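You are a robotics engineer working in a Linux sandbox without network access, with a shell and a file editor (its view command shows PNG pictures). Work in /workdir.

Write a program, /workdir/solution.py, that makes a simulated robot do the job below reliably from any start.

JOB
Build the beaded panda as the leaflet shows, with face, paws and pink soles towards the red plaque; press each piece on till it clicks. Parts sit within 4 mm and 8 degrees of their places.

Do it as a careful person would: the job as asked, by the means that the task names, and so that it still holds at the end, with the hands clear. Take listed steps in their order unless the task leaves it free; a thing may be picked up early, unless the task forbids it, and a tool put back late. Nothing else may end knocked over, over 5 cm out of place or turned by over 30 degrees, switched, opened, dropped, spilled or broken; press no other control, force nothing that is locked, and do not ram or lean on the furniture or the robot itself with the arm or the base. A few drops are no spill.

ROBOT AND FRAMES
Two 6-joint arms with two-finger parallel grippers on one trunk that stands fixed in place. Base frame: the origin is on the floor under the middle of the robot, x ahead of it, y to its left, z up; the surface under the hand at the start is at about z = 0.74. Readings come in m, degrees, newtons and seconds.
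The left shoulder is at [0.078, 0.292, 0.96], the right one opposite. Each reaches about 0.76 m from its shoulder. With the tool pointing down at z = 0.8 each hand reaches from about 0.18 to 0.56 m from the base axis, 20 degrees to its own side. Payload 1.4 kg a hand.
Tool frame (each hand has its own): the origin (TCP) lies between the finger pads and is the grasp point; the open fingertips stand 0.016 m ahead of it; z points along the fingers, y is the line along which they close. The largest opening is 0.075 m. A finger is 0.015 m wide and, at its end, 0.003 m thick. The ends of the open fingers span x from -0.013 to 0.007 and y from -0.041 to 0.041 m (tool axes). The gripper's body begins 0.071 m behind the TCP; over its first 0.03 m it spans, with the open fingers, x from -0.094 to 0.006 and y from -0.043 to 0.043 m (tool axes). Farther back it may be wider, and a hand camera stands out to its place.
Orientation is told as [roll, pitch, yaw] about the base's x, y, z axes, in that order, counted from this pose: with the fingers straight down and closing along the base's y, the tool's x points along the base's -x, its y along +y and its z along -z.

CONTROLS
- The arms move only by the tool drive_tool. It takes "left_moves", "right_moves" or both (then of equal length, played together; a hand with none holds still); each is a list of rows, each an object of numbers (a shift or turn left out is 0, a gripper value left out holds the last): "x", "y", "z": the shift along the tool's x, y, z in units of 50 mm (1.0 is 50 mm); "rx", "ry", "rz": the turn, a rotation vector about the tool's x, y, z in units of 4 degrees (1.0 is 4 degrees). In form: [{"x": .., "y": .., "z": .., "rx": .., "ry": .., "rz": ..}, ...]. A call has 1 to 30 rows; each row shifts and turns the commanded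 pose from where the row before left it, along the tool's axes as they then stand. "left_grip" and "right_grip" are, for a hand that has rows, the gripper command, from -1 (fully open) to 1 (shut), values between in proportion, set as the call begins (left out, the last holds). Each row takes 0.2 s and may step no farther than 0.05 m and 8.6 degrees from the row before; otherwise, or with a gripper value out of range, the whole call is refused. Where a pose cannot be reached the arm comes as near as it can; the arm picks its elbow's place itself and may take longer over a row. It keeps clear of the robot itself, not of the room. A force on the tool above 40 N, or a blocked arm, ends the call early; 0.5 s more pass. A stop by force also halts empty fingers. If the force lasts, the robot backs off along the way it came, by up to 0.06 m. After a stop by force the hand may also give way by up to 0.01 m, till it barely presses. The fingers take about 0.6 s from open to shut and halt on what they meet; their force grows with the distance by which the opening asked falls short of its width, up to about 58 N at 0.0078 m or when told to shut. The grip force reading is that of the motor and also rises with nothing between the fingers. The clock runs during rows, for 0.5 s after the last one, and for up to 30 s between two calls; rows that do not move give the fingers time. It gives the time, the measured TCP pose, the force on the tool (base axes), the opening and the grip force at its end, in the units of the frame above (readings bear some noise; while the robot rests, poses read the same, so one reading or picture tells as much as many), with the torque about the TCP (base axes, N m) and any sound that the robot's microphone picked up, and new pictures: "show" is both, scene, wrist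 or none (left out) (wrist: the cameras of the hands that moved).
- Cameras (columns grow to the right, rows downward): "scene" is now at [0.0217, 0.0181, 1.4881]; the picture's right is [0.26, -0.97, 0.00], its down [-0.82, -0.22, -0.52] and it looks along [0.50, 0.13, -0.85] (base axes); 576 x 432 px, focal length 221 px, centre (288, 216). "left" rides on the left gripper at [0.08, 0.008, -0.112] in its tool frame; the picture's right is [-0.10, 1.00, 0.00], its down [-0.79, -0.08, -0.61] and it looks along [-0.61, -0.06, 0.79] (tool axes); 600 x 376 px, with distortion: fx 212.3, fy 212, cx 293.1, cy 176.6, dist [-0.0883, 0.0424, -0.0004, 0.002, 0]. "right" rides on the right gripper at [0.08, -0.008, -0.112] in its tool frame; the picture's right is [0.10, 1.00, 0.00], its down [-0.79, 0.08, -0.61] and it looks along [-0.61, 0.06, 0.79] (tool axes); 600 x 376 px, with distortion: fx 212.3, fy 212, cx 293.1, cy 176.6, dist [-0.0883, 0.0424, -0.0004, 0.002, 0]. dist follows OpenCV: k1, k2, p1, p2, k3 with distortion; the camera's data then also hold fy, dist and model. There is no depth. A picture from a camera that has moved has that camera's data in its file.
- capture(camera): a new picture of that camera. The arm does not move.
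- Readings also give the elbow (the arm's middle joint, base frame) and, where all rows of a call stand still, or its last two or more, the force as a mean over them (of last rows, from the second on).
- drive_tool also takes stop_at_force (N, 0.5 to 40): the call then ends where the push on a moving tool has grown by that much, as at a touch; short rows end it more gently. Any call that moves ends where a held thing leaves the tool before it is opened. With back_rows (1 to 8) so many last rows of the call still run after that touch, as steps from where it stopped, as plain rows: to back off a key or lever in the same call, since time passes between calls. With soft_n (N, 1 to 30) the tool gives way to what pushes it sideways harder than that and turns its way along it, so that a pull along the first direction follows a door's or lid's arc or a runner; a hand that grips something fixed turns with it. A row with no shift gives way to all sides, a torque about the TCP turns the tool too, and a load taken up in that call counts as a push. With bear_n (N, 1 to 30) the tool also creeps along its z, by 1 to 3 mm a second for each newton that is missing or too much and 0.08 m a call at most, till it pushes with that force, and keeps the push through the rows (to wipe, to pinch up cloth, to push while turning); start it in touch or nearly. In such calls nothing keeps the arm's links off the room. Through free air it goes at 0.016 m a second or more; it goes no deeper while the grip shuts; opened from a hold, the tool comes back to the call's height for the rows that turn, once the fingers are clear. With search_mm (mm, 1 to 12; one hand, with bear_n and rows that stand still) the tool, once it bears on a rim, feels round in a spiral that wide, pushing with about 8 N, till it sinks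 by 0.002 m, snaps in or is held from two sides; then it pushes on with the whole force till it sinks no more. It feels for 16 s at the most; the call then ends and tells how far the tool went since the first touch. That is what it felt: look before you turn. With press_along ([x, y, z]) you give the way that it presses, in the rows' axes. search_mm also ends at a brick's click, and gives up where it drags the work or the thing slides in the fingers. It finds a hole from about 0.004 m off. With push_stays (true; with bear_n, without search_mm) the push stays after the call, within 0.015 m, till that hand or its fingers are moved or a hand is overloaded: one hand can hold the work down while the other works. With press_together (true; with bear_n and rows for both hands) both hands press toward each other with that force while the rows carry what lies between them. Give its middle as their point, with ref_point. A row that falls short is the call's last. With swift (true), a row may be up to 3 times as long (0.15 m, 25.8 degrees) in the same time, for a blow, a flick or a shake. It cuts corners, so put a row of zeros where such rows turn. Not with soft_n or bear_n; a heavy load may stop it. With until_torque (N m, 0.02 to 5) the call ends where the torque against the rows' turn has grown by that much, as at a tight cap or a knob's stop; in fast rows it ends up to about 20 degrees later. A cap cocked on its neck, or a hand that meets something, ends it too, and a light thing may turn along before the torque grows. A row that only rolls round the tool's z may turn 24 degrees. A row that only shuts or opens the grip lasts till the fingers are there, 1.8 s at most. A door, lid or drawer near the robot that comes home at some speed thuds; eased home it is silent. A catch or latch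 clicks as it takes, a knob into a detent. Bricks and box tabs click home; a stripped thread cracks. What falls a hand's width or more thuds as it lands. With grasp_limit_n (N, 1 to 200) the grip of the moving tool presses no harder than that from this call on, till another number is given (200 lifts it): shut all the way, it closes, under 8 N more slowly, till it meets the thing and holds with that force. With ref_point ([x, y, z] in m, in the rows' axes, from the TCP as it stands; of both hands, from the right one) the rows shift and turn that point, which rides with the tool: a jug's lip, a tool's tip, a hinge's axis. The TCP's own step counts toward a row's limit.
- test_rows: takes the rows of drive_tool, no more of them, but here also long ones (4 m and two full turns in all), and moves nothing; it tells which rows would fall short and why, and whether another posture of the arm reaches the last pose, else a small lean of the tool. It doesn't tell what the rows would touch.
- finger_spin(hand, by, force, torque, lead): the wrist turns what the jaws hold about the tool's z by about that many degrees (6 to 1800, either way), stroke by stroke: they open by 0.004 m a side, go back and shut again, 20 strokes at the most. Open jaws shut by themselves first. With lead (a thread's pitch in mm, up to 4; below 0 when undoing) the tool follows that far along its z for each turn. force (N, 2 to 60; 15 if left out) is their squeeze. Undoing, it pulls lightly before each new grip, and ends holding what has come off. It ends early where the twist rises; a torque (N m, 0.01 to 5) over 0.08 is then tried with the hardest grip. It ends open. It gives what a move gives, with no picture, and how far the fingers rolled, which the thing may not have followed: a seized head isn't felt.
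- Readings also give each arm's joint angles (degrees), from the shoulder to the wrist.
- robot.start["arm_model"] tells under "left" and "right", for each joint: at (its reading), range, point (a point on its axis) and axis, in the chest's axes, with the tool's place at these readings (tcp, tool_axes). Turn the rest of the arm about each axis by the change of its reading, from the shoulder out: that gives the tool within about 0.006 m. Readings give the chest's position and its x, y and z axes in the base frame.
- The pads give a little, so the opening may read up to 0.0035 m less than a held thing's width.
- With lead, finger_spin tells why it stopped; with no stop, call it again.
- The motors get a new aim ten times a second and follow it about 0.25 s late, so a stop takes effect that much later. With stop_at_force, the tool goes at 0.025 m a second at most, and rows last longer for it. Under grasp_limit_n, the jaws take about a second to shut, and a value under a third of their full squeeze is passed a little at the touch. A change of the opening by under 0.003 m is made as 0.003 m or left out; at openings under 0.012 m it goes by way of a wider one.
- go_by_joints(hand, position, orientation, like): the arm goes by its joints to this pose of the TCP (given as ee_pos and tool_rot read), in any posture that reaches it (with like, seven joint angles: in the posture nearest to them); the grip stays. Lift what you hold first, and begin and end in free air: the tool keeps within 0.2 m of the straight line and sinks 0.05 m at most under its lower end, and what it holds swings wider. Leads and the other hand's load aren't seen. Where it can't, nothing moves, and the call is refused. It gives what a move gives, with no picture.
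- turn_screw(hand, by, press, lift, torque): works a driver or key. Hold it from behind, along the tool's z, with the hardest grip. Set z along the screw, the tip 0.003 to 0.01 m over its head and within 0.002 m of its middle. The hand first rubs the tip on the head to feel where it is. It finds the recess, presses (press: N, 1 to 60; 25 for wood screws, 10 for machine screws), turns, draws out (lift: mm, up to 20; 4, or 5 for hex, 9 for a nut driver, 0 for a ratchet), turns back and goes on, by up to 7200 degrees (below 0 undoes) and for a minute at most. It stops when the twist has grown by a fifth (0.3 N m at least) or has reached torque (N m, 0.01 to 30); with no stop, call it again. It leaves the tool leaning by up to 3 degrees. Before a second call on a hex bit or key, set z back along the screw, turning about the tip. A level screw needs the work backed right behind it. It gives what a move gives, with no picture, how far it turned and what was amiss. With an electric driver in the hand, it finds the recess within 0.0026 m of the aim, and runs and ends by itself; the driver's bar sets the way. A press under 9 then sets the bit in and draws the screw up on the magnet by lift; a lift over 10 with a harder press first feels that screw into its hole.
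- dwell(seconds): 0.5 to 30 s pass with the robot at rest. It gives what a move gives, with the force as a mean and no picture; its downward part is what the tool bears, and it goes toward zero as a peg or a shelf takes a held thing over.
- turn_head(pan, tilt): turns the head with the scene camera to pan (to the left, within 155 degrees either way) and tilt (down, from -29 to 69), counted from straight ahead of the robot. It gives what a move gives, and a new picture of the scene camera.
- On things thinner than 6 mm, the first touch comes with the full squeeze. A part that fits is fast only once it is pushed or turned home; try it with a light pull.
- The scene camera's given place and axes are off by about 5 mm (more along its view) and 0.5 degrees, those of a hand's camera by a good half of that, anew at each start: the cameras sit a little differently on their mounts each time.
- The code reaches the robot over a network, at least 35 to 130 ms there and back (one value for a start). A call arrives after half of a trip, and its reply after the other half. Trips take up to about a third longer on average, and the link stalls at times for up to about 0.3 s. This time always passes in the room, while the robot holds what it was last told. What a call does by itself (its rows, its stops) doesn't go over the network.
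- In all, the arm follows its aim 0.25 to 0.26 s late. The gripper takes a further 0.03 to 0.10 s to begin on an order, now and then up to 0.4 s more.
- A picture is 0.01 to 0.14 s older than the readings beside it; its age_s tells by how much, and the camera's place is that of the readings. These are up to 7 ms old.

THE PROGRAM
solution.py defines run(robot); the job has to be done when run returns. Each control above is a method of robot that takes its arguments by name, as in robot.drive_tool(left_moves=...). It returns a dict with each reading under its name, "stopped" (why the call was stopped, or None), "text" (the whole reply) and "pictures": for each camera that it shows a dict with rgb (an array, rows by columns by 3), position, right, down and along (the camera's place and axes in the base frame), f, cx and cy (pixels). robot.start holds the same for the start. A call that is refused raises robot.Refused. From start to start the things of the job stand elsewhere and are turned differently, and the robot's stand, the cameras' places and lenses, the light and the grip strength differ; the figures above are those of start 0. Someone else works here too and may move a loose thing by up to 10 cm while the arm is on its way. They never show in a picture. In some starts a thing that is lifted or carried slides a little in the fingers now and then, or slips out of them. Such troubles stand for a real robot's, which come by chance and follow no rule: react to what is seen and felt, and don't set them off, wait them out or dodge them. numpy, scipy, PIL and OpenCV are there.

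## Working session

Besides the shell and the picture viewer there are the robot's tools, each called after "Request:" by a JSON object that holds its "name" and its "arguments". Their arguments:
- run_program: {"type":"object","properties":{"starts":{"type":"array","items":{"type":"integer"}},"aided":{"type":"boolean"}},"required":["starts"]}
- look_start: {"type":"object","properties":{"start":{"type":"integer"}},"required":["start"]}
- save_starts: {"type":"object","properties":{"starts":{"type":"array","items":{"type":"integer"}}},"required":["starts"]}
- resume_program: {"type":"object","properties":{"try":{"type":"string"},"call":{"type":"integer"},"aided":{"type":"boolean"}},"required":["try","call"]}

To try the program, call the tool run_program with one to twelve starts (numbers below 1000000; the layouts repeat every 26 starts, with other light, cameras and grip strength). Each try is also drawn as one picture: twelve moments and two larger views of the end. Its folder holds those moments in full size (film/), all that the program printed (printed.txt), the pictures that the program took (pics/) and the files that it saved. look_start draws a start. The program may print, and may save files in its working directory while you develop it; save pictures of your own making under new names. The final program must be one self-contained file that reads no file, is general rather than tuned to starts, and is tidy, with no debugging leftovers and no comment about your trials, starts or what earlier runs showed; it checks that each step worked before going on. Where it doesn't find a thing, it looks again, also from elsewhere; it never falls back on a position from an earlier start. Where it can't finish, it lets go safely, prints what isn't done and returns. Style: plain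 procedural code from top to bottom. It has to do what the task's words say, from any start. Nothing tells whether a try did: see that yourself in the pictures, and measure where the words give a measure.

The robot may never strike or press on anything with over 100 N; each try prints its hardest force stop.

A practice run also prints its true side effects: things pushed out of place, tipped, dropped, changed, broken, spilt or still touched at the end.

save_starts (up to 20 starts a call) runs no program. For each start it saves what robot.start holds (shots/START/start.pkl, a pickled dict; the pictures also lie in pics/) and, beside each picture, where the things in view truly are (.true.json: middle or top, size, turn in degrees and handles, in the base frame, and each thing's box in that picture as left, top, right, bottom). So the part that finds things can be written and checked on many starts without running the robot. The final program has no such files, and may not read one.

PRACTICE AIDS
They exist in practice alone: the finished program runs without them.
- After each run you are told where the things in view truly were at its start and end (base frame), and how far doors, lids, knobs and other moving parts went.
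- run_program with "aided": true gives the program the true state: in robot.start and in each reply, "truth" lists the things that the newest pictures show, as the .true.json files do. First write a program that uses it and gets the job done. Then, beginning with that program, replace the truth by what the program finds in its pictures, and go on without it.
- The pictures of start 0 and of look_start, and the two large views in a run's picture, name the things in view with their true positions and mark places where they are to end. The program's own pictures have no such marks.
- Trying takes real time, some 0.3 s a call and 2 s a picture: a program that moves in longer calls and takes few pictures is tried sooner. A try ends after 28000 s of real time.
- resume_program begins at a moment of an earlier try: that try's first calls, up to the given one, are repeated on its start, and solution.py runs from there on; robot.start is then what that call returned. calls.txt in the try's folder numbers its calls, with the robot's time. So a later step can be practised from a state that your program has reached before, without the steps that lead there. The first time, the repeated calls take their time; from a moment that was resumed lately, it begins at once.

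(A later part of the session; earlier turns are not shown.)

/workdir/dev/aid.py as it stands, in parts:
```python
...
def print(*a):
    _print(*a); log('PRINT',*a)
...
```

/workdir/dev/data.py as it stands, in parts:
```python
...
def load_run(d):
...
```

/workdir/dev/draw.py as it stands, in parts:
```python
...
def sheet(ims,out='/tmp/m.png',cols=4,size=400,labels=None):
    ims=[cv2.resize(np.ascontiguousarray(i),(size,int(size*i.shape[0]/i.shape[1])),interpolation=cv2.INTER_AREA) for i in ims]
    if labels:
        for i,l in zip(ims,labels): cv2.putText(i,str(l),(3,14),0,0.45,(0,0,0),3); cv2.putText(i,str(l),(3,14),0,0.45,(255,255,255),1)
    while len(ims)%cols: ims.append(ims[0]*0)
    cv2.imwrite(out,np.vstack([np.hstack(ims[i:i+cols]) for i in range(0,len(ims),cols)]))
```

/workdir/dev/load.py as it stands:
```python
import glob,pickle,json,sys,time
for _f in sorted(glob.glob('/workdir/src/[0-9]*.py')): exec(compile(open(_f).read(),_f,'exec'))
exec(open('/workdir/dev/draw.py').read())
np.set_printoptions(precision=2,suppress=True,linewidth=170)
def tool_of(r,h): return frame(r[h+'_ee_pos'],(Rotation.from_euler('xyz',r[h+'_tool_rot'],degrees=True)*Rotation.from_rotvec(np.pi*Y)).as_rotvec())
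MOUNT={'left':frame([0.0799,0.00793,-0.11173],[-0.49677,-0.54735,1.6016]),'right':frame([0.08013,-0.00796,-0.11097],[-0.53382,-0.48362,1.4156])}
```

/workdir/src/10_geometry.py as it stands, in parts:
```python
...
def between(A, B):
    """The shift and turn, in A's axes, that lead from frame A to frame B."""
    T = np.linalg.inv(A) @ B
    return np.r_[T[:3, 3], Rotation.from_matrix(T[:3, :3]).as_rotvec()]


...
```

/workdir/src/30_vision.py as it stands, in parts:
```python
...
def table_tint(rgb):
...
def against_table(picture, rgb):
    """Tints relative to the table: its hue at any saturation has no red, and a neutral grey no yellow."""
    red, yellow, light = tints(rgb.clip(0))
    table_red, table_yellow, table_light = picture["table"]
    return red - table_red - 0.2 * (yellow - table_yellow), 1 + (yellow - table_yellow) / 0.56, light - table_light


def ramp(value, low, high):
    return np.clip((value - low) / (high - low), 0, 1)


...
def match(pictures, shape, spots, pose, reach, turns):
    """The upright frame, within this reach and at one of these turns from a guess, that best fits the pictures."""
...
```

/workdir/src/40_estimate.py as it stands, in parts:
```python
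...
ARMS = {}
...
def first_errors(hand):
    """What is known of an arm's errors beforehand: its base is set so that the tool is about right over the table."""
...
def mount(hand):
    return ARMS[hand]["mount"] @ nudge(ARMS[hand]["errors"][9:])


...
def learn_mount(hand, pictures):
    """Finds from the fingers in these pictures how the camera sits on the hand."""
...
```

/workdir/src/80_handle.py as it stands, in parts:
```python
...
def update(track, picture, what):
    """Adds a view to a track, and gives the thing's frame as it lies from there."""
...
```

```bash
cd /workdir; cut -c1-260 runs/020_start0/out.txt
```

```text
   3.2 survey base [446.2 233.8 740. ] yaw 15.0 body(577,161)0.86 yoke(570,-124)0.78 head(592,326)0.74 sprig(510,37)0.77 tail(445,382)0.80 stalk(396,-118)0.53 foot(301,154)0.64 ear(576,-20)0.69 ear(403,71)0.67 ear(511,-209)0.67 head(701,-124)0.29 tail(668,266)
  51.4 base left [446.1 233.9 740. ] yaw 13.5 7 [(np.float64(0.6), 8), (np.float64(0.92), 1), (np.float64(1.0), 0), (np.float64(0.93), 5), (np.float64(1.0), 1), (np.float64(0.98), 3), (np.float64(0.85), 2)] TRUE-est [-2.1  2.1  0. ] yaw 0.5 tilt 0
  51.4 calibrated left [-0.5 -0.4  0.3 -0.1 -0.   3.2] [ 3.1  4.9  3.  -0.2  0.4 -0.8] [ 0.2  0.4 -0.5]
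  51.4 spot [303.  47. 740.]
  61.5    sink to 8.0 True off [0.6 0.3 8.6] F [0.8, -0.7, 0.9]
  64.0    sink to -14.0 False off [-0.   0.1  7. ] F [1.0, -1.2, 4.1]
  65.0       press moved [ 0.3 -0.3 -0.4] [ 0.2  0.  -0. ] part z 0.0 F [-1.0, 1.2, 3.7] False
  65.0 TOUCH tilt -20 tcp height 22.6 -19.929305961299644
  75.3    sink to 8.0 True off [ 0.1 -1.2  8.6] F [1.3, -1.1, -0.2]
  78.5    sink to -14.0 False off [ 0.4 -0.4  6. ] F [-1.1, 0.6, 5.3]
  79.2       press moved [ 0.1 -0.5  0.3] [-0.   0.   0.1] part z 0.0 F [-0.6, 0.6, 1.6] False
  79.2 TOUCH tilt -10 tcp height 22.3 -9.956964338430609
  88.8    sink to 8.0 True off [ 0.1 -1.3  8.6] F [-0.9, 1.2, -0.2]
  92.0    sink to -14.0 False off [-0.1 -0.6  5. ] F [-0.6, 0.3, 4.1]
  92.8       press moved [ 0.1 -0.  -0. ] [-0.  0. -0.] part z 0.0 F [-0.1, -0.4, 4.9] False
  92.8 TOUCH tilt 0 tcp height 21.0 0.09971306293250443
 102.8    sink to 8.0 True off [-0.5  1.1  7.2] F [1.0, 0.0, -0.2]
 105.2    sink to -14.0 False off [-1.   0.5  5.7] F [-0.6, 1.1, 8.1]
 106.2       press moved [0.7 0.7 0.2] [ 0.2  0.3 -0.1] part z 0.0 F [-0.8, 1.8, 2.5] False
 106.2 TOUCH tilt 10 tcp height 21.9 9.463379330827664
 115.9    sink to 8.0 True off [ 0.3 -0.6  9.3] F [0.3, -0.7, -0.1]
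 119.2    sink to -14.0 False off [-1.6  0.3  6. ] F [-3.1, 3.1, 10.1]
 120.2       press moved [-0.9 -0.1  0.1] [0.1 0.1 0. ] part z 0.0 F [-1.1, 0.1, 5.7] False
 120.2 TOUCH tilt 20 tcp height 22.1 19.613855338385257
 129.9    sink to 8.0 True off [0.2 0.3 7.6] F [-0.9, -0.5, 1.1]
 132.2    sink to -14.0 False off [0.2 1.1 6.1] F [-3.4, 2.2, 10.2]
 133.2       press moved [-0.8  0.3 -0.1] [ 0.   0.1 -0.1] part z 0.0 F [-0.1, 0.0, 4.9] False
 133.2 TOUCH tilt 30 tcp height 22.0 29.77057178802567
 143.2    sink to 8.0 True off [ 0.5 -0.2  7.8] F [-1.1, 0.6, 1.0]
 146.3    sink to -14.0 False off [-0.  -1.2  4.6] F [-5.2, 7.6, 12.6]
 147.3       press moved [-0.4  0.1  0.2] [-0.   0.2  0. ] part z 0.0 F [-0.4, 1.2, 7.1] False
 147.3 TOUCH tilt 40 tcp height 20.8 40.18894271154026
 159.1 survey base [446.2 233.8 740. ] yaw 15.0 body(578,161)0.86 yoke(570,-124)0.78 head(593,326)0.74 sprig(510,37)0.77 tail(445,382)0.80 stalk(396,-119)0.54 foot(301,154)0.64 ear(512,-209)0.68 ear(403,71)0.67 ear(576,-20)0.68 head(701,-124)0.28 tail(669,266)
 159.1 plan body left 0.0 (-12, 2, 22) grasp [-0. 20.] [-12.   2.  22.] yaw 0.0
 188.3 located left body [577.2 162.4 740.4] yaw 0.0 doubt [0.6 0.7 0.8 0.4 0.4 0.8] [(np.float64(1.0), 2), (np.float64(0.9), 1), (np.float64(0.98), 0), (np.float64(0.85), 1), (np.float64(0.94), 5)] TRUE-est [-1.2  2.6 -0.4] yaw -0.0 tilt 0
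 188.3 plan body left 0.0 (-12, 2, 22) grasp [-0. 20.] [-12.   2.  22.] yaw 0.0
 192.3    update body [576.9 162.2 740.7] yaw -0.1 vs track [-0.2 -0.3  0.2] match 0.92 n 71 strain 0 TRUE-est [-0.9  2.8 -0.7] yaw 0.1 tilt 0
 194.4    sink to 16.0 False off [ 1.3 -1.4 31. ] F [-1.2, 0.2, -0.7]
 194.4 PRINT the fingers met something on the way to the body
 202.7 survey base [446.2 233.8 740. ] yaw 15.0 body!(577,162)0.86 yoke(570,-124)0.78 head(593,326)0.75 sprig(510,37)0.77 tail(445,382)0.80 stalk(395,-118)0.54 foot(301,154)0.64 ear(403,71)0.66 ear(576,-20)0.67 ear(512,-209)0.65 head(701,-124)0.28 tail(669,266
 202.7 plan body left 0.0 (-12, 2, 22) grasp [-0. 20.] [-12.   2.  22.] yaw 0.0
 231.3 located left body [577.5 162.2 740.3] yaw 0.0 doubt [0.6 0.7 0.7 0.4 0.4 0.8] [(np.float64(0.99), 1), (np.float64(0.79), 0), (np.float64(0.97), 0), (np.float64(0.82), 0)] TRUE-est [-1.5  2.8 -0.3] yaw -0.0 tilt 0
 231.3 plan body left 0.0 (-12, 2, 22) grasp [-0. 20.] [-12.   2.  22.] yaw 0.0
 237.6    update body [577.1 162.5 740.2] yaw 0.1 vs track [-0.3  0.2 -0.1] match 0.93 n 71 strain 0 TRUE-est [-1.1  2.5 -0.2] yaw -0.1 tilt 0
 240.8    sink to 16.0 True off [-1.1  0.  17.5] F [-0.8, 0.1, 0.6]
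 241.6    update body [577.2 162.8 740.2] yaw 0.1 vs track [-0.2  0.5 -0.1] match 0.57 n 80 strain 1 TRUE-est [-1.2  2.2 -0.2] yaw -0.1 tilt 0
 243.7    sink to 0.0 True off [ 1.2 -0.6 -0.4] F [2.0, 0.2, -0.1]
 251.2    load body w 53.8 shift(tool) [-0.1 -0.1 -0.1] turn(tool) [-0. -0.  0.] match 0.25 n 59 TRUE-est [-1.5  1.4 -1.3] yaw -0.0 tilt 1
 259.3 base left [445.4 234.8 739.4] yaw 13.7 2 [(np.float64(0.99), 1), (np.float64(0.97), 2)] TRUE-est [-1.4  1.2  0.6] yaw 0.3 tilt 0
 265.4    load body w 53.8 shift(tool) [ 0.1 -0.   0. ] turn(tool) [-0.  0.  0.] match 0.25 n 59 TRUE-est [-1.7 -0.8  0. ] yaw 0.5 tilt 0
 265.4    update plinth [446.7 236.7 739.6] yaw 13.3 vs track [ 1.   1.4 -0.3] match 0.73 n 79 strain 4 TRUE-est [-2.7 -0.7  0.4] yaw 0.7 tilt 0
 268.5    sink to 18.0 True off [-0.5  0.4 18.4] F [-0.3, 0.2, 0.8]
 269.3    load body w 53.8 shift(tool) [ 0.1 -0.  -0.1] turn(tool) [-0.  -0.2  0. ] match 0.26 n 58 TRUE-est [-1.7 -0.1 -1.1] yaw -0.5 tilt 0
 269.3    update plinth [447.1 236.4 740.1] yaw 13.2 vs track [ 1.2  1.  -0.2] match 0.71 n 77 strain 3 TRUE-est [-3.1 -0.4 -0.1] yaw 0.8 tilt 0
 270.2    sink to 12.0 True off [ 0.5  0.6 12.4] F [-0.7, -1.1, 0.3]
 276.4    sink to -2.0 True off [-0.7 -0.1  1.3] F [-1.1, -1.2, 2.3]
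 277.6       press moved [-0.9 -1.5 -0.4] [-0.   0.5  0.3] part z 0.8 F [-2.4, 0.5, 4.9] False
 279.0       press moved [-0.8 -0.1 -0.7] [-0.1  0.2 -0.2] part z 0.1 F [0.4, 0.6, 13.0] False
 280.2    send left 3 ['heard: snap'] F [-0.1, 1.8, 18.0] w 0.0538
 280.2       press moved [-2.   0.1 -2.4] [-0.2  0.7 -0.1] part z -1.6 F [-0.1, 1.8, 18.0] True
 285.1 PRESSED ON [-12.   2.  22.] yaw 0.0
 292.7 survey base [446.2 233.8 740. ] yaw 15.0 yoke(570,-124)0.78 head(593,326)0.75 sprig(510,37)0.77 tail(445,382)0.80 stalk(395,-118)0.54 foot(301,154)0.64 ear(576,-20)0.68 ear(403,71)0.66 ear(512,-209)0.65 head(701,-124)0.28 tail(669,266)0.27
 292.7 plan foot left 6.3 (10, -38, 22) grasp [-75.   0.] [ 10. -38.  22.] yaw 0.0
 323.1 located left foot [300.4 155.6 742.5] yaw -64.9 doubt [0.5 0.6 0.9 0.4 0.4 1.3] [(np.float64(1.0), 0), (np.float64(1.0), 1), (np.float64(1.0), 1), (np.float64(0.94), 4), (np.float64(1.0), 1)] TRUE-est [-0.4  1.4 -2.5] yaw -1.1 tilt 0
 323.1 plan foot left 7.5 (10, -38, 22) grasp [-75.   0.] [ 10. -38.  22.] yaw 0.0
 333.1    update foot [300.4 156.8 742.4] yaw -64.8 vs track [-0.3  0.9  0.5] match 0.97 n 30 strain 2 TRUE-est [-0.4  0.2 -2.4] yaw -1.2 tilt 0
 337.1    sink to 16.0 True off [ 0.9  0.1 15.3] F [0.1, -0.7, 0.3]
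 337.9    update foot [300.5 157.  741.8] yaw -64.7 vs track [-0.4  1.   0.2] match 0.69 n 35 strain 2 TRUE-est [-0.5 -0.  -1.8] yaw -1.3 tilt 0
 339.9    sink to 0.0 True off [ 0.8 -0.5  0.3] F [-0.5, -0.5, 0.1]
 346.9    load foot w 22.1 shift(tool) [ 0.2 -0.1  0.1] turn(tool) [ 0.  -0.  -0.3] match 0.28 n 18 TRUE-est [-1.7  0.1 -2.1] yaw 0.2 tilt 0
 357.5 base left [445.6 234.8 740.1] yaw 13.6 2 [(np.float64(0.68), 1), (np.float64(0.9), 1)] TRUE-est [-1.6  1.2 -0.1] yaw 0.4 tilt 0
 360.9    load foot w 22.1 shift(tool) [ 0.4 -0.2 -0.1] turn(tool) [-0.   0.  -0.1] match 1.00 n 19 TRUE-est [-1.5  1.3 -2. ] yaw 0.3 tilt 1
 360.9    update plinth [445.1 234.6 739.5] yaw 13.6 vs track [-0.3 -0.  -0.4] match 0.87 n 194 strain 1 TRUE-est [-1.1  1.4  0.5] yaw 0.4 tilt 0
 364.2    sink to 18.0 True off [-0.7 -0.3 17.3] F [-0.3, 0.3, 0.1]
 365.0    load foot w 22.1 shift(tool) [ 0.9 -0.1 -0.3] turn(tool) [-0.  -0.5 -0. ] match 0.79 n 19 TRUE-est [-1.7  0.5 -2.1] yaw 0.3 tilt 0
 365.0    update plinth [445.2 234.8 739.2] yaw 13.7 vs track [-0.2  0.2 -0.6] match 0.85 n 211 strain 1 TRUE-est [-1.2  1.2  0.8] yaw 0.3 tilt 0
 365.9    sink to 12.0 True off [ 0.8 -0.9 12.8] F [-0.2, 0.5, -0.2]
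 373.9    sink to -2.0 False off [-0.3  0.1  2.8] F [-2.1, 1.4, 4.9]
 374.6       press moved [ 0.1 -0.   0.2] [ 0.2  0.3 -0. ] part z 3.0 F [0.9, -0.1, 3.4] False
 375.8       press moved [-0.2 -0.1 -1.3] [ 0.2  0.  -0. ] part z 1.7 F [-0.9, -0.2, 11.0] False
 377.0    send left 3 ['heard: snap'] F [1.9, -0.5, 16.9] w 0.0221
 377.0       press moved [-0.6 -0.5 -2.6] [0.3 0.  0.1] part z 0.4 F [1.9, -0.5, 16.9] True
 381.8 PRESSED ON [ 10. -38.  22.] yaw 0.0
 389.7 survey base [446.2 233.8 740. ] yaw 15.0 yoke(570,-124)0.78 head(593,326)0.74 sprig(510,37)0.77 tail(445,382)0.80 stalk(395,-118)0.54 ear(512,-209)0.68 ear(576,-20)0.68 ear(403,71)0.66 head(701,-124)0.28 tail(669,266)0.27
 389.7 plan ear left 0.7 (-34, -38, 22) grasp [60. 20.] [-34. -38.  22.] yaw 0.0
 418.1 located left foot [399.7  73.9 742. ] yaw -150.5 doubt [0.6 0.7 1.  0.4 0.4 1.3] [(np.float64(1.0), 0), (np.float64(1.0), 1), (np.float64(0.8), 1), (np.float64(0.96), 2), (np.float64(1.0), 1)] TRUE-est [-0.7  2.1 -2. ] yaw 0.5 tilt 0
 418.1 plan foot left 9.1 (-34, -38, 22) grasp [75. 20.] [-34. -38.  22.] yaw 0.0
 424.4    update foot [399.8  74.1 742. ] yaw -150.6 vs track [-0.   0.2  0.1] match 0.94 n 33 strain 0 TRUE-est [-0.8  1.9 -2. ] yaw 0.6 tilt 0
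 428.6    sink to 16.0 True off [ 1.1 -0.2 16.2] F [-0.1, -0.5, 1.0]
 429.3    update foot [399.9  73.8 742.3] yaw -150.7 vs track [ 0.2 -0.1  0.3] match 0.56 n 36 strain 1 TRUE-est [-0.9  2.2 -2.3] yaw 0.7 tilt 0
 431.4    sink to 0.0 True off [-1.3  0.1 -0.2] F [-1.1, 1.1, 1.1]
 438.6    load foot w 22.1 shift(tool) [ 0.2 -0.1  0.1] turn(tool) [ 0.   0.1 -0.1] match 0.67 n 18 TRUE-est [-0.8  2.7 -2.5] yaw -0.7 tilt 0
 447.9 base left [445.7 235.1 739.6] yaw 13.9 2 [(np.float64(0.99), 1), (np.float64(0.96), 3)] TRUE-est [-1.7  0.9  0.4] yaw 0.1 tilt 0
 452.4    load foot w 22.1 shift(tool) [ 0.2 -0.2  0.1] turn(tool) [-0.1 -1.3 -0.3] match 0.44 n 18 TRUE-est [-1.3  0.1 -1.8] yaw -1.4 tilt 1
 452.4    update plinth [445.2 236.4 739.7] yaw 13.9 vs track [-0.4  1.1 -0.2] match 0.77 n 150 strain 1 TRUE-est [-1.2 -0.4  0.3] yaw 0.1 tilt 0
 456.5    sink to 18.0 True off [-0.1  1.1 18.5] F [-0.3, -0.1, 0.3]
 457.2    load foot w 22.1 shift(tool) [ 0.4 -0.2  0.1] turn(tool) [-0.1 -1.3 -0.3] match 0.21 n 19 TRUE-est [-1.3 -1.  -1.8] yaw -2.1 tilt 1
 457.2    update plinth [445.2 237.4 740.2] yaw 14.0 vs track [-0.4  2.   0.2] match 0.69 n 128 strain 3 TRUE-est [-1.2 -1.4 -0.2] yaw 0.0 tilt 0
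 458.1    sink to 12.0 True off [ 0.2 -0.4 12.2] F [-0.6, 0.2, 0.9]
 465.2    sink to -2.0 False off [-0.4  0.5  4.1] F [-1.9, -0.7, 4.4]
 466.0       press moved [-0.5 -0.5 -0.2] [-0.2 -0.   0.3] part z 3.8 F [0.5, -1.0, 3.2] False
 467.3       press moved [-0.1 -0.3 -1.4] [-0.1 -0.1  0.2] part z 2.4 F [-0.2, -0.1, 10.0] False
 468.3       press moved [-0.3 -0.3 -2.4] [-0.1 -0.2  0.2] part z 1.4 F [-1.0, -1.0, 14.8] False
 469.3       press moved [-0.6 -0.4 -3.7] [ 0.2 -0.8  0.5] part z 0.1 F [1.2, -1.3, 19.4] False
 470.3       press moved [-2.6  0.1 -5.4] [-0.2 -0.8  0.8] part z -1.5 F [0.4, 0.8, 23.2] False
 471.3    send left 2 ['heard: snap'] F [-0.3, -1.9, 27.5] w 0.0221
 471.3       press moved [-3.9  0.8 -7.7] [-0.6 -1.2  1.1] part z -3.8 F [-0.3, -1.9, 27.5] True
 476.2 PRESSED ON [-34. -38.  22.] yaw 0.0
 484.4 survey base [446.2 233.8 740. ] yaw 15.0 yoke(570,-124)0.78 head(593,326)0.75 sprig(510,37)0.77 tail(445,382)0.80 stalk(395,-118)0.54 ear(512,-209)0.68 ear(576,-20)0.67 head(701,-124)0.27 tail(668,266)0.26
```

```bash
cd /workdir; sed 's/np.float64//g' runs/020_start17/out.txt | cut -c1-230 | grep -v -e 'sink to' -e 'press moved' -e survey | head -60; grep -n -B2 -A6 ' 19[2-4]\.' runs/020_start0/calls.txt | cut -c1-220 | head -30; ls runs/020_start0/pics | wc -l
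```

```text
  44.5 base left [503.7 161.5 740. ] yaw 3.5 7 [((0.99), 2), ((1.0), 3), ((0.89), 1), ((1.0), 1), ((1.0), 3), ((1.0), 2), ((0.98), 6)] TRUE-est [ 5.3 -1.5  0. ] yaw -0.5 tilt 0
  44.5 calibrated left [ 0.3 -0.9  0.6 -0.3 -0.3 -2.8] [-6.5  0.1  1.5  0.7  1.3 -0. ] [0.1 0.2 0.1]
  44.5 spot [381.  67. 740.]
  58.4 TOUCH tilt -10 tcp height 22.5 -9.863673487254704
  72.5 TOUCH tilt 0 tcp height 21.7 0.2861500760815924
  86.4 TOUCH tilt 10 tcp height 22.1 9.662777812160533
 101.6 TOUCH tilt 20 tcp height 22.3 19.70414757492712
 117.4 TOUCH tilt 30 tcp height 22.1 29.739472001391803
 132.7 TOUCH tilt 40 tcp height 20.7 40.08509090772271
 149.2 TOUCH tilt 50 tcp height 18.7 50.39117587161699
 161.2 plan body left 0.0 (-12, 2, 22) grasp [-105.   20.] [-12.   2.  22.] yaw 0.0
 185.8 located left body [274.5  20.7 741.3] yaw 0.0 doubt [0.6 0.6 0.8 0.4 0.4 0.8] [((0.94), 1), ((0.96), 1), ((0.9), 0)] TRUE-est [ 6.5 -1.7 -1.3] yaw -0.0 tilt 0
 185.8 plan body left 0.0 (-12, 2, 22) grasp [-105.   20.] [-12.   2.  22.] yaw 0.0
 190.9 PRINT the body has been moved
 200.3 plan body left 0.0 (-12, 2, 22) grasp [-105.   20.] [-12.   2.  22.] yaw 0.0
 229.4 located left body [274.1  19.7 741.4] yaw 0.0 doubt [0.5 0.6 0.7 0.4 0.4 0.8] [((1.0), 1), ((0.85), 2), ((1.0), 1), ((0.97), 2)] TRUE-est [ 6.9 -0.7 -1.4] yaw -0.0 tilt 0
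 229.4 plan body left 0.0 (-12, 2, 22) grasp [-105.   20.] [-12.   2.  22.] yaw 0.0
 234.1    update body [275.3  20.8 742.2] yaw -0.1 vs track [1.2 1.  0.8] match 0.47 n 70 strain 1 TRUE-est [ 5.7 -1.8 -2.2] yaw 0.1 tilt 0
 238.2 PRINT the body has been moved
 248.2 plan body left 0.0 (-12, 2, 22) grasp [-105.   20.] [-12.   2.  22.] yaw 0.0
 273.2 located left body [274.5  20.5 741.4] yaw 0.0 doubt [0.6 0.7 0.8 0.4 0.4 0.8] [((1.0), 1), ((0.99), 1), ((0.83), 0)] TRUE-est [ 6.5 -1.5 -1.4] yaw -0.0 tilt 0
 273.2 plan body left 0.0 (-12, 2, 22) grasp [-105.   20.] [-12.   2.  22.] yaw 0.0
 279.2    update body [274.9  20.8 741.7] yaw 0.1 vs track [0.3 0.3 0.4] match 0.46 n 70 strain 1 TRUE-est [ 6.1 -1.8 -1.7] yaw -0.1 tilt 0
 283.4 PRINT the body has been moved
 293.4 plan body left 0.0 (-12, 2, 22) grasp [-105.   20.] [-12.   2.  22.] yaw 0.0
 327.3 located left body [274.7  18.7 741.2] yaw 0.0 doubt [0.6 0.7 0.7 0.4 0.4 0.8] [((0.98), 1), ((1.0), 1), ((1.0), 1), ((1.0), 1), ((0.54), 0)] TRUE-est [ 6.3  0.3 -1.2] yaw -0.0 tilt 0
 327.3 plan body left 0.0 (-12, 2, 22) grasp [-120.   20.] [-12.   2.  22.] yaw 0.0
 332.6    update body [274.9  20.8 741.7] yaw -0.3 vs track [0.1 2.1 0.6] match 0.54 n 71 strain 0 TRUE-est [ 6.1 -1.8 -1.7] yaw 0.3 tilt 0
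 336.7 PRINT the body has been moved
 346.6 plan foot right 2.5 (-34, -38, 22) grasp [90. 40.] [-34. -38.  22.] yaw 0.0
 388.8 base right [504.2 161.6 740. ] yaw 2.8 7 [((0.92), 3), ((0.94), 3), ((0.86), 2), ((1.0), 1), ((0.92), 2), ((0.99), 2), ((0.94), 1)] TRUE-est [ 4.8 -1.6 -0. ] yaw 0.2 tilt 0
 388.8 calibrated right [ 0.1  0.1 -0.1  1.5 -1.4  0.1] [-3.2  2.7 -1.4  0.2  0.2 -0.7] [ 0.2  0.2 -0.1]
 412.1 located right foot [363.   -6.1 740. ] yaw -122.9 doubt [0.5 0.7 0.9 0.4 0.4 1.3] [((1.0), 4), ((0.95), 2), ((1.0), 0), ((1.0), 1), ((1.0), 0)] TRUE-est [ 8.  -1.9  0. ] yaw -1.1 tilt 0
 412.1 plan foot right 2.0 (-34, -38, 22) grasp [90. 40.] [-34. -38.  22.] yaw 0.0
 416.4    update foot [363.2  -6.1 739.7] yaw -122.6 vs track [ 0.1  0.  -0.3] match 0.80 n 35 strain 1 TRUE-est [ 7.8 -1.9  0.3] yaw -1.4 tilt 0
 421.7    update foot [363.5  -6.3 740. ] yaw -123.0 vs track [ 0.5 -0.2 -0.1] match 0.63 n 35 strain 2 TRUE-est [ 7.5 -1.7 -0. ] yaw -1.0 tilt 0
 429.6    load foot w 22.4 shift(tool) [-0.5  0.4 -0.3] turn(tool) [0.1 0.1 1.9] match 0.84 n 19 TRUE-est [ 7.4 -1.4 -1.1] yaw 0.4 tilt 0
 440.4 base right [504.2 161.3 740.4] yaw 2.3 2 [((0.89), 4), ((0.98), 3)] TRUE-est [ 4.8 -1.3 -0.4] yaw 0.7 tilt 0
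 443.3    load foot w 22.4 shift(tool) [-1.3 -0.3  1.4] turn(tool) [-0.2 -0.9 -0.5] match 1.00 n 19 TRUE-est [ 6.6 -1.  -2.2] yaw -0.3 tilt 2
 443.3    update plinth [503.3 162.1 740.9] yaw 2.5 vs track [-0.6  0.5  0.5] match 0.70 n 105 strain 1 TRUE-est [ 5.7 -2.1 -0.9] yaw 0.5 tilt 0
 447.3    load foot w 22.4 shift(tool) [-1.2 -0.3  1.4] turn(tool) [-0.2 -1.5 -0.5] match 1.00 n 19 TRUE-est [ 6.4 -1.3 -1. ] yaw -0.1 tilt 1
 447.3    update plinth [503.1 162.  740.9] yaw 2.5 vs track [-0.7  0.3  0.3] match 0.68 n 105 strain 0 TRUE-est [ 5.9 -2.  -0.9] yaw 0.5 tilt 0
 460.4    send right 6 ['heard: snap'] F [0.4, 0.1, 16.6] w 0.0224
 466.9 PRESSED ON [-34. -38.  22.] yaw 0.0
 476.6 plan ear left 0.1 (10, -38, 22) grasp [45. 10.] [ 10. -38.  22.] yaw -15.0
 505.6 located left foot [281.  287.5 740.6] yaw -177.3 doubt [0.5 1.1 0.9 0.4 0.4 1.4] [((0.97), 2), ((0.87), 2), ((1.0), 2), ((1.0), 1), ((0.79), 1)] TRUE-est [ 6.  -2.5 -0.6] yaw -0.7 tilt 0
 505.6 plan foot left 1.4 (10, -38, 22) grasp [-90.  10.] [ 10. -38.  22.] yaw 0.0
 515.8    update foot [281.6 286.9 740.7] yaw -177.3 vs track [ 0.5 -0.4  0.3] match 0.97 n 31 strain 0 TRUE-est [ 5.4 -1.9 -0.7] yaw -0.7 tilt 0
 521.1    update foot [281.3 286.7 740.5] yaw -177.3 vs track [ 0.2 -0.6  0.2] match 0.71 n 35 strain 0 TRUE-est [ 5.7 -1.7 -0.5] yaw -0.7 tilt 0
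 529.7    load foot w 22.4 shift(tool) [-0.4 -0.2 -0.2] turn(tool) [ 0.   0.  -0.1] match 0.53 n 19 TRUE-est [ 6.3 -2.1 -1.1] yaw -0.8 tilt 1
 540.9 base left [502.8 159.6 739.8] yaw 2.7 2 [((1.0), 2), ((0.99), 2)] TRUE-est [ 5.2 -1.6  0.2] yaw 0.3 tilt 0
 544.0    load foot w 22.4 shift(tool) [ 0.3 -0.2 -0.2] turn(tool) [ 0.  0. -0.] match 1.00 n 19 TRUE-est [ 6.1 -2.9 -4.3] yaw -1.1 tilt 2
 544.0    update plinth [501.5 159.1 740.5] yaw 2.9 vs track [-1.2 -0.7  0.3] match 0.86 n 134 strain 1 TRUE-est [ 6.5 -1.1 -0.5] yaw 0.1 tilt 0
 548.1    load foot w 22.4 shift(tool) [ 0.5 -0.1 -0.3] turn(tool) [-0.  -0.1  0. ] match 0.63 n 19 TRUE-est [ 6.3 -2.9 -3.4] yaw -0.6 tilt 1
 548.1    update plinth [501.7 159.1 740.8] yaw 3.0 vs track [-1.  -0.9  0.5] match 0.86 n 146 strain 1 TRUE-est [ 6.3 -1.1 -0.8] yaw 0.0 tilt 0
 578.6    send left 3 ['heard: snap'] F [-3.0, 1.3, 17.3] w 0.0224
 583.8 PRESSED ON [ 10. -38.  22.] yaw 0.0
144-144 189.3 s test_rows
145-145 191.5 s drive_tool
146:146 192.3 s drive_tool
147:147 193.5 s drive_tool
148:148 194.4 s drive_tool
149:149 194.6 s test_rows
150-150 201.1 s drive_tool
151-151 202.7 s drive_tool
152-152 202.8 s capture
153-153 205.1 s test_rows
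154-154 210.9 s drive_tool
155-155 211.7 s drive_tool
138
```

```bash
cd /workdir; sed 's/np.float64//g' runs/020_start17/out.txt | cut -c1-200 | awk '$1>416 && $1<470 || $1>515' | grep -e 'sink to' -e 'press moved' -e heard; cat > /tmp/t7.py <<'E'
exec(open('/workdir/dev/data.py').read())
for d in ('018_start19','018_start22'):
    D=load_run(d)
    for h,t,P in D['views']:
        if t is None:
            P.update(hidden=np.zeros(P['rgb'].shape[:2],bool),maps={})
            ARMS[h]=dict(first_errors(h),mount=D['mount'][h]); ok=learn_mount(h,[P])
            print(d,h,'%.1f'%(P['opening']*1e3),ok,between(np.eye(4),ARMS[h]['mount']@np.linalg.inv(mount(h)))*np.repeat([1e3,57.3],3))
E
OMP_NUM_THREADS=1 python3 /tmp/t7.py
```

```text
 420.8    sink to 16.0 True off [-0.1  0.9 16.6] F [-1.3, -2.2, 0.3]
 423.9    sink to 0.0 True off [0.4 0.5 0.2] F [0.2, -0.3, 0.3]
 445.6    sink to 18.0 True off [-0.7  1.7 18.2] F [-2.8, -2.5, 0.2]
 448.5    sink to 12.0 True off [-0.5 -0.8 11.1] F [-2.1, -1.4, 0.7]
 454.7    sink to -2.0 False off [-0.4  0.6  6.9] F [2.8, 0.4, 2.8]
 456.2       press moved [-1.9 -2.5 -6.8] [-0.3  0.9  0.2] part z 0.1 F [-1.3, 0.0, 2.1] False
 458.5       press moved [-2.3 -1.3 -3.6] [-0.3  0.5  0.1] part z -3.6 F [-1.2, -1.1, 11.1] False
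 460.4    send right 6 ['heard: snap'] F [0.4, 0.1, 16.6] w 0.0224
 460.4       press moved [-1.8 -2.6 -6.3] [-0.3  0.8  0.4] part z -6.4 F [0.4, 0.1, 16.6] True
 520.3    sink to 16.0 True off [ 0.7 -0.6 15.8] F [0.1, -0.5, -0.2]
 523.3    sink to 0.0 True off [-0.8 -0.6  1. ] F [0.2, 0.4, 0.2]
 547.3    sink to 18.0 True off [ 0.4 -1.3 17.7] F [-0.1, -0.6, 1.4]
 549.1    sink to 12.0 True off [-0.1 -0.8 11.8] F [0.9, -0.3, -0.1]
 554.3    sink to -2.0 False off [-0.3  0.   9.4] F [-0.7, 0.1, 4.7]
 555.4       press moved [-0.5 -0.3 -0.2] [-0.1 -0.1  0. ] part z 9.2 F [0.7, -0.1, 7.0] False
 562.1    sink to -2.0 False off [ 0.9 -0.1 10.1] F [1.9, -1.5, 2.6]
 563.1       press moved [-0.3  0.6 -0.9] [-0.1  0.1 -0.2] part z 9.2 F [0.3, -1.1, 5.6] False
 574.7    sink to -2.0 False off [ 1.  -0.3  2.9] F [0.6, 0.5, 4.1]
 575.8       press moved [-0.2  0.6 -0.4] [-0.2 -0.1 -0.1] part z 2.5 F [0.1, 0.9, 5.1] False
 577.3       press moved [-0.3  0.6 -1.4] [-0.2 -0.1  0. ] part z 1.1 F [0.2, 0.3, 12.4] False
 578.6    send left 3 ['heard: snap'] F [-3.0, 1.3, 17.3] w 0.0224
 578.6       press moved [-0.6  1.6 -3.3] [-0.   0.1 -0.2] part z -0.8 F [-3.0, 1.3, 17.3] True
018_start19 left 55.0 False [ 0.  0. -0.  0.  0. -0.]
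018_start19 left 19.9 True [ 1.5   2.02 -0.52 -0.06  0.04 -0.07]
018_start19 left 75.0 False [ 0.  0. -0.  0.  0. -0.]
018_start19 right 55.0 True [ 1.77 -0.51  0.08  0.02  0.04  0.  ]
018_start19 right 19.9 True [ 2.73 -0.55 -0.27 -0.04  0.06 -0.02]
018_start19 right 74.5 True [ 1.65 -0.52  0.06  0.03  0.07  0.01]
018_start22 left 55.1 True [ 1.84  1.44  0.17 -0.    0.05 -0.06]
018_start22 left 20.0 False [ 0.  0.  0.  0. -0. -0.]
018_start22 left 75.1 True [ 1.88  1.27 -0.26  0.03  0.05 -0.07]
018_start22 right 55.1 False [ 0.  0.  0. -0. -0.  0.]
018_start22 right 20.0 True [-0.86 -3.59 -0.14  0.08 -0.08  0.12]
018_start22 right 74.9 True [-2.75 -3.42  1.63  0.06 -0.07  0.17]
```

```bash
cd /workdir; grep -E ' (190\.9|238\.2) s' runs/020_start17/calls.txt; grep -E ' (251\.2|265\.4|346\.9|457\.2|241\.6) s' runs/020_start0/calls.txt; cat > /tmp/v2.py <<'E'
exec(open('/workdir/dev/load.py').read())
import re,os
def pic_at(run,t):
    n=[int(l.split()[0]) for l in open(f'/workdir/runs/{run}/calls.txt') if re.match(r'\d+ ',l) and abs(float(l.split()[1])-t)<0.06]
    for k in n:
        for f in glob.glob(f'/workdir/runs/{run}/pics/{k:03d}_*.png'): return cv2.imread(f)
ims=[pic_at('020_start17',190.9),pic_at('020_start17',238.2)]+[pic_at('020_start0',t) for t in (251.2,265.4,346.9,457.2)]
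sheet([i[::-1,::-1] for i in ims],cols=2,size=750)
E
python3 /tmp/v2.py
```

```text
141 190.9 s drive_tool
166 238.2 s drive_tool
174 241.6 s drive_tool
184 251.2 s drive_tool
193 265.4 s drive_tool
250 346.9 s drive_tool
332 457.2 s drive_toolTraceback (most recent call last):
  File "/tmp/v2.py", line 8, in <module>
    sheet([i[::-1,::-1] for i in ims],cols=2,size=750)
           ~^^^^^^^^^^^
TypeError: 'NoneType' object is not subscriptable
```

View /tmp/m.png

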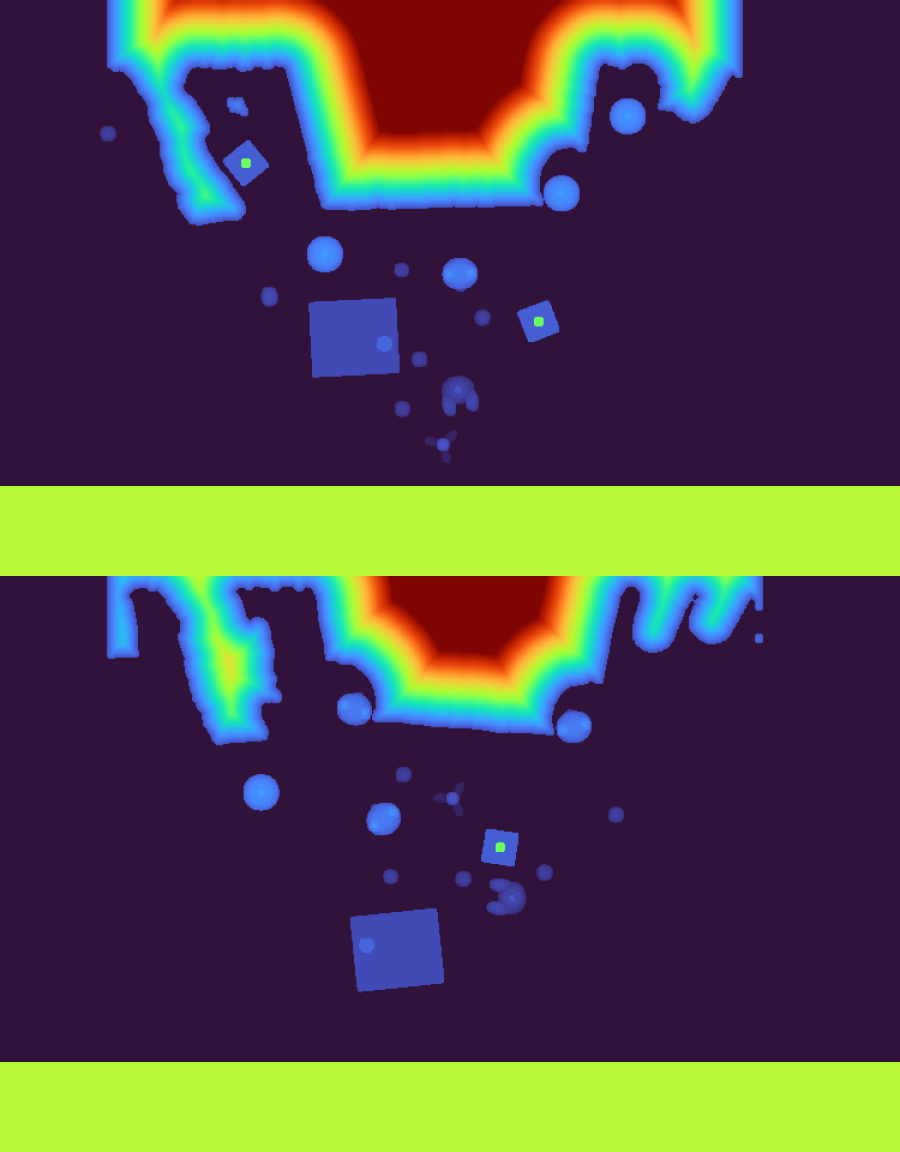

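```bash
cd /workdir; ls runs/020_start17/pics | tr '\n' ' '; echo; ls runs/020_start0/pics | grep png | tr '\n' ' '
```

```text
000_left.json 000_left.png 000_right.json 000_right.png 000_scene.json 000_scene.png 003_scene.json 003_scene.png 004_scene.json 004_scene.png 005_left.json 005_left.png 009_left.json 009_left.png 013_left.json 013_left.png 014_left.json 014_left.png 018_left.json 018_left.png 022_left.json 022_left.png 025_left.json 025_left.png 029_left.json 029_left.png 033_left.json 033_left.png 034_left.json 034_left.png 151_scene.json 151_scene.png 156_left.json 156_left.png 159_left.json 159_left.png 163_left.json 163_left.png 164_left.json 164_left.png 167_left.json 167_left.png 172_scene.json 172_scene.png 177_left.json 177_left.png 180_left.json 180_left.png 183_left.json 183_left.png 185_left.json 185_left.png 188_left.json 188_left.png 191_left.json 191_left.png 196_left.json 196_left.png 201_scene.json 201_scene.png 205_left.json 205_left.png 209_left.json 209_left.png 210_left.json 210_left.png 213_left.json 213_left.png 216_left.json 216_left.png 221_left.json 221_left.png 225_scene.json 225_scene.png 229_left.json 229_left.png 233_left.json 233_left.png 236_left.json 236_left.png 239_left.json 239_left.png 242_left.json 242_left.png 244_left.json 244_left.png 247_left.json 247_left.png 251_left.json 251_left.png 256_scene.json 256_scene.png 257_right.json 257_right.png 261_right.json 261_right.png 262_right.json 262_right.png 266_right.json 266_right.png 267_right.json 267_right.png 270_right.json 270_right.png 273_right.json 273_right.png 276_right.json 276_right.png 277_right.json 277_right.png 280_right.json 280_right.png 282_right.json 282_right.png 285_right.json 285_right.png 288_right.json 288_right.png 291_right.json 291_right.png 292_right.json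 292_right.png 295_right.json 295_right.png 299_right.json 299_right.png 302_right.json 302_right.png 305_right.json 305_right.png 310_right.json 310_right.png 318_right.json 318_right.png 321_right.json 321_right.png 324_right.json 324_right.png 325_right.json 325_right.png 328_right.json 328_right.png 331_right.json 331_right.png 332_right.json 332_right.png 352_scene.json 352_scene.png 355_left.json 355_left.png 356_left.json 356_left.png 359_left.json 359_left.png 362_left.json 362_left.png 363_left.json 363_left.png 366_left.json 366_left.png 370_left.json 370_left.png 371_left.json 371_left.png 375_left.json 375_left.png 380_left.json 380_left.png 388_left.json 388_left.png 392_left.json 392_left.png 395_left.json 395_left.png 396_left.json 396_left.png 399_left.json 399_left.png 403_left.json 403_left.png 443_scene.json 443_scene.png 
000_left.png 000_right.png 000_scene.png 003_scene.png 004_scene.png 005_left.png 009_left.png 013_left.png 014_left.png 018_left.png 019_left.png 023_left.png 026_left.png 030_left.png 034_left.png 035_left.png 150_scene.png 153_left.png 157_left.png 161_left.png 162_left.png 165_left.png 169_left.png 172_left.png 179_scene.png 182_left.png 183_left.png 187_left.png 190_left.png 191_left.png 195_left.png 196_left.png 199_left.png 203_left.png 213_left.png 214_left.png 217_left.png 221_left.png 224_left.png 228_left.png 249_scene.png 252_left.png 255_left.png 259_left.png 263_left.png 266_left.png 271_left.png 276_left.png 285_left.png 289_left.png 292_left.png 293_left.png 296_left.png 300_left.png 322_scene.png 325_left.png 328_left.png 331_left.png 335_left.png 338_left.png 341_left.png 346_left.png 356_left.png 359_left.png 362_left.png 365_left.png 366_left.png 372_left.png 396_scene.png 
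```

```bash
cd /workdir; df -h /workdir | tail -1; python3 - <<'E'
exec(open('/workdir/dev/load.py').read())
ims=[cv2.imread(f'/workdir/runs/020_start{s}/pics/{k}_left.png') for s,k in ((17,167),(17,196),(0,214),(0,224),(0,285),(0,372))]
sheet([i[::-1,::-1] for i in ims],cols=2,size=750)
E
```

```text
/dev/vda        252G  2.5G   79G   3% /
```

View /tmp/m.png

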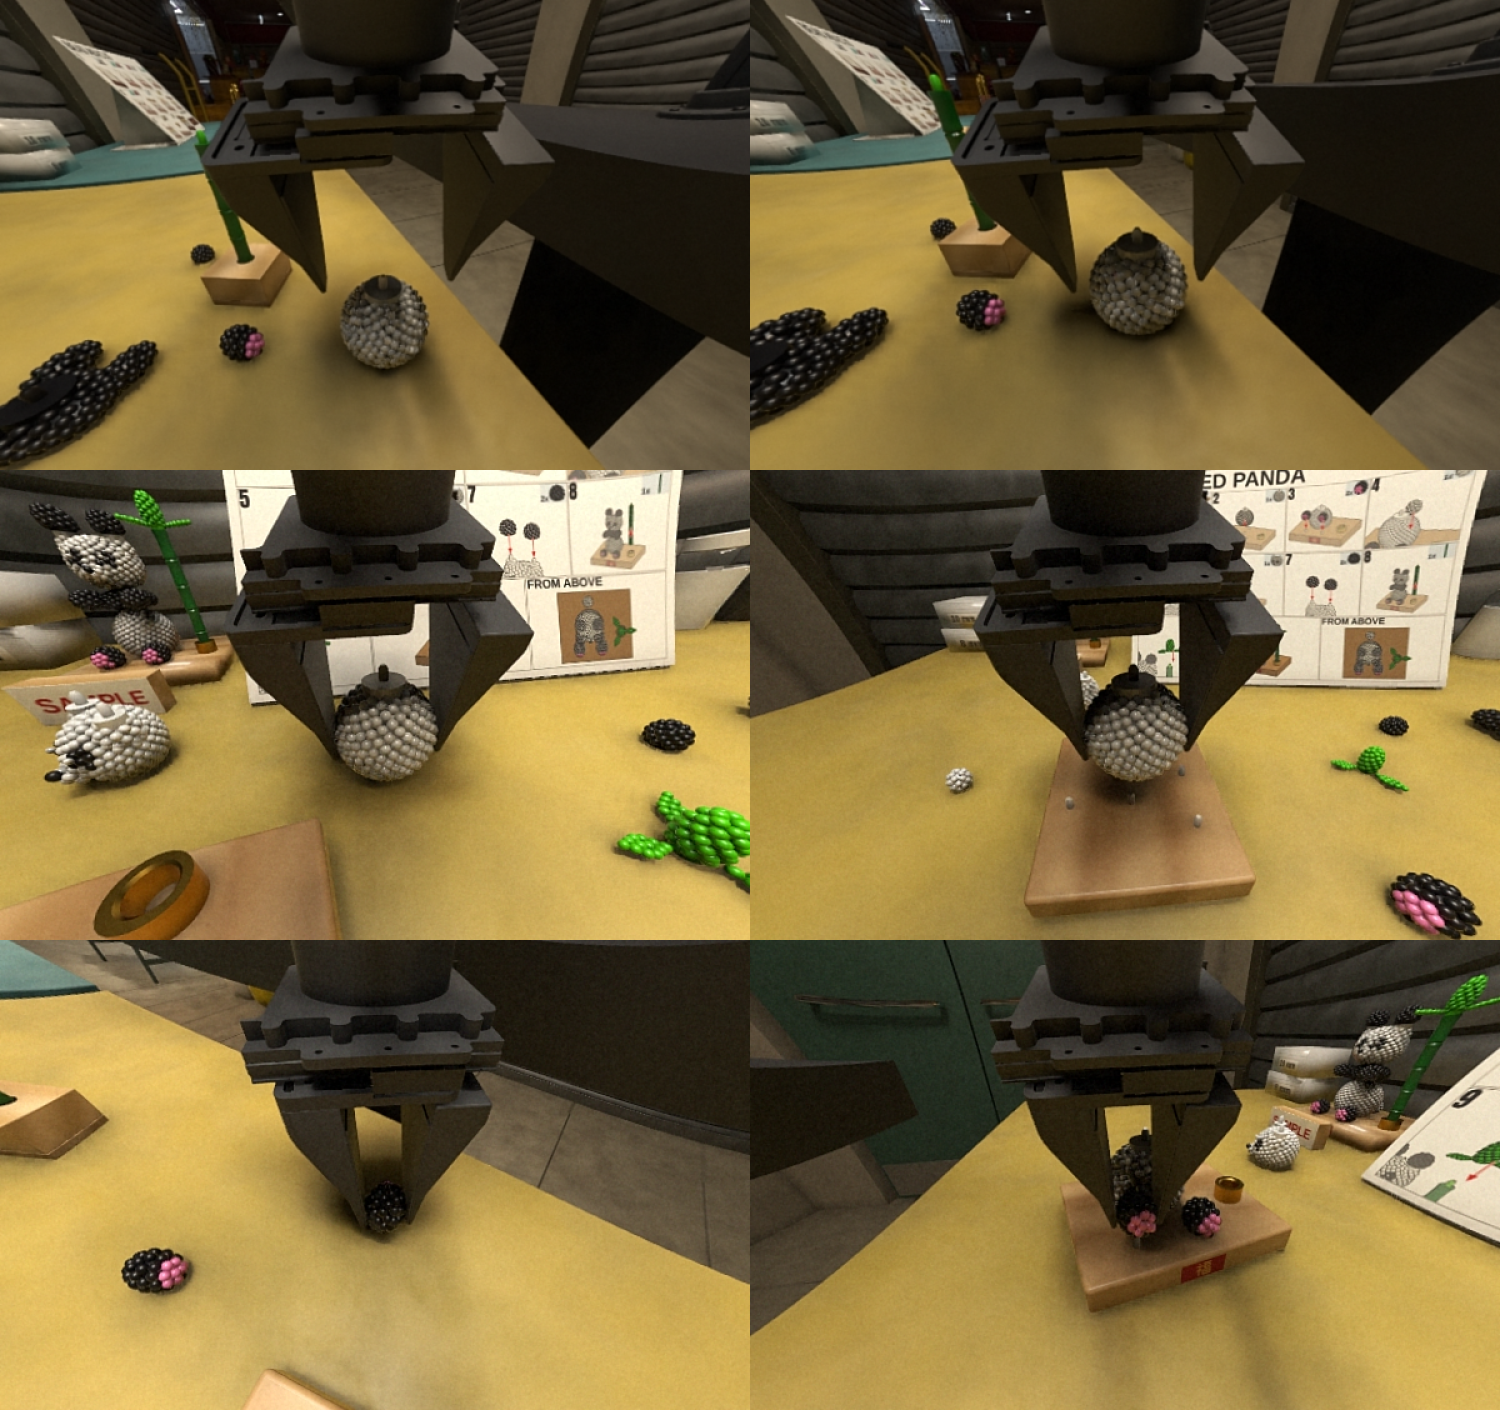

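```bash
cd /workdir; cat > /tmp/v3.py <<'E'
exec(open('/workdir/dev/load.py').read())
ims=[]
for s,k in ((17,167),(17,196),(0,214),(0,224),(0,285)):
    rgb=cv2.imread(f'/workdir/runs/020_start{s}/pics/{k}_left.png')[...,::-1].copy()
    P={'table':table_tint(rgb[:260:3,::3])}; c=rgb[90:230,220:370][::-1,::-1].astype(float)
    r,y,l=against_table(P,cv2.GaussianBlur(c,(0,0),0.8))
    cm=lambda v,a,b:cv2.applyColorMap((ramp(v,a,b)*255).astype(np.uint8),cv2.COLORMAP_TURBO)
    ims+=[(255*(c[...,::-1]/255)**0.6).astype(np.uint8),cm(y,-0.2,1.2),cm(l,-2.5,0.5),cm(r,-0.2,0.2)]
sheet(ims,cols=4,size=300)
E
python3 /tmp/v3.py
```

```text
(no output)
```

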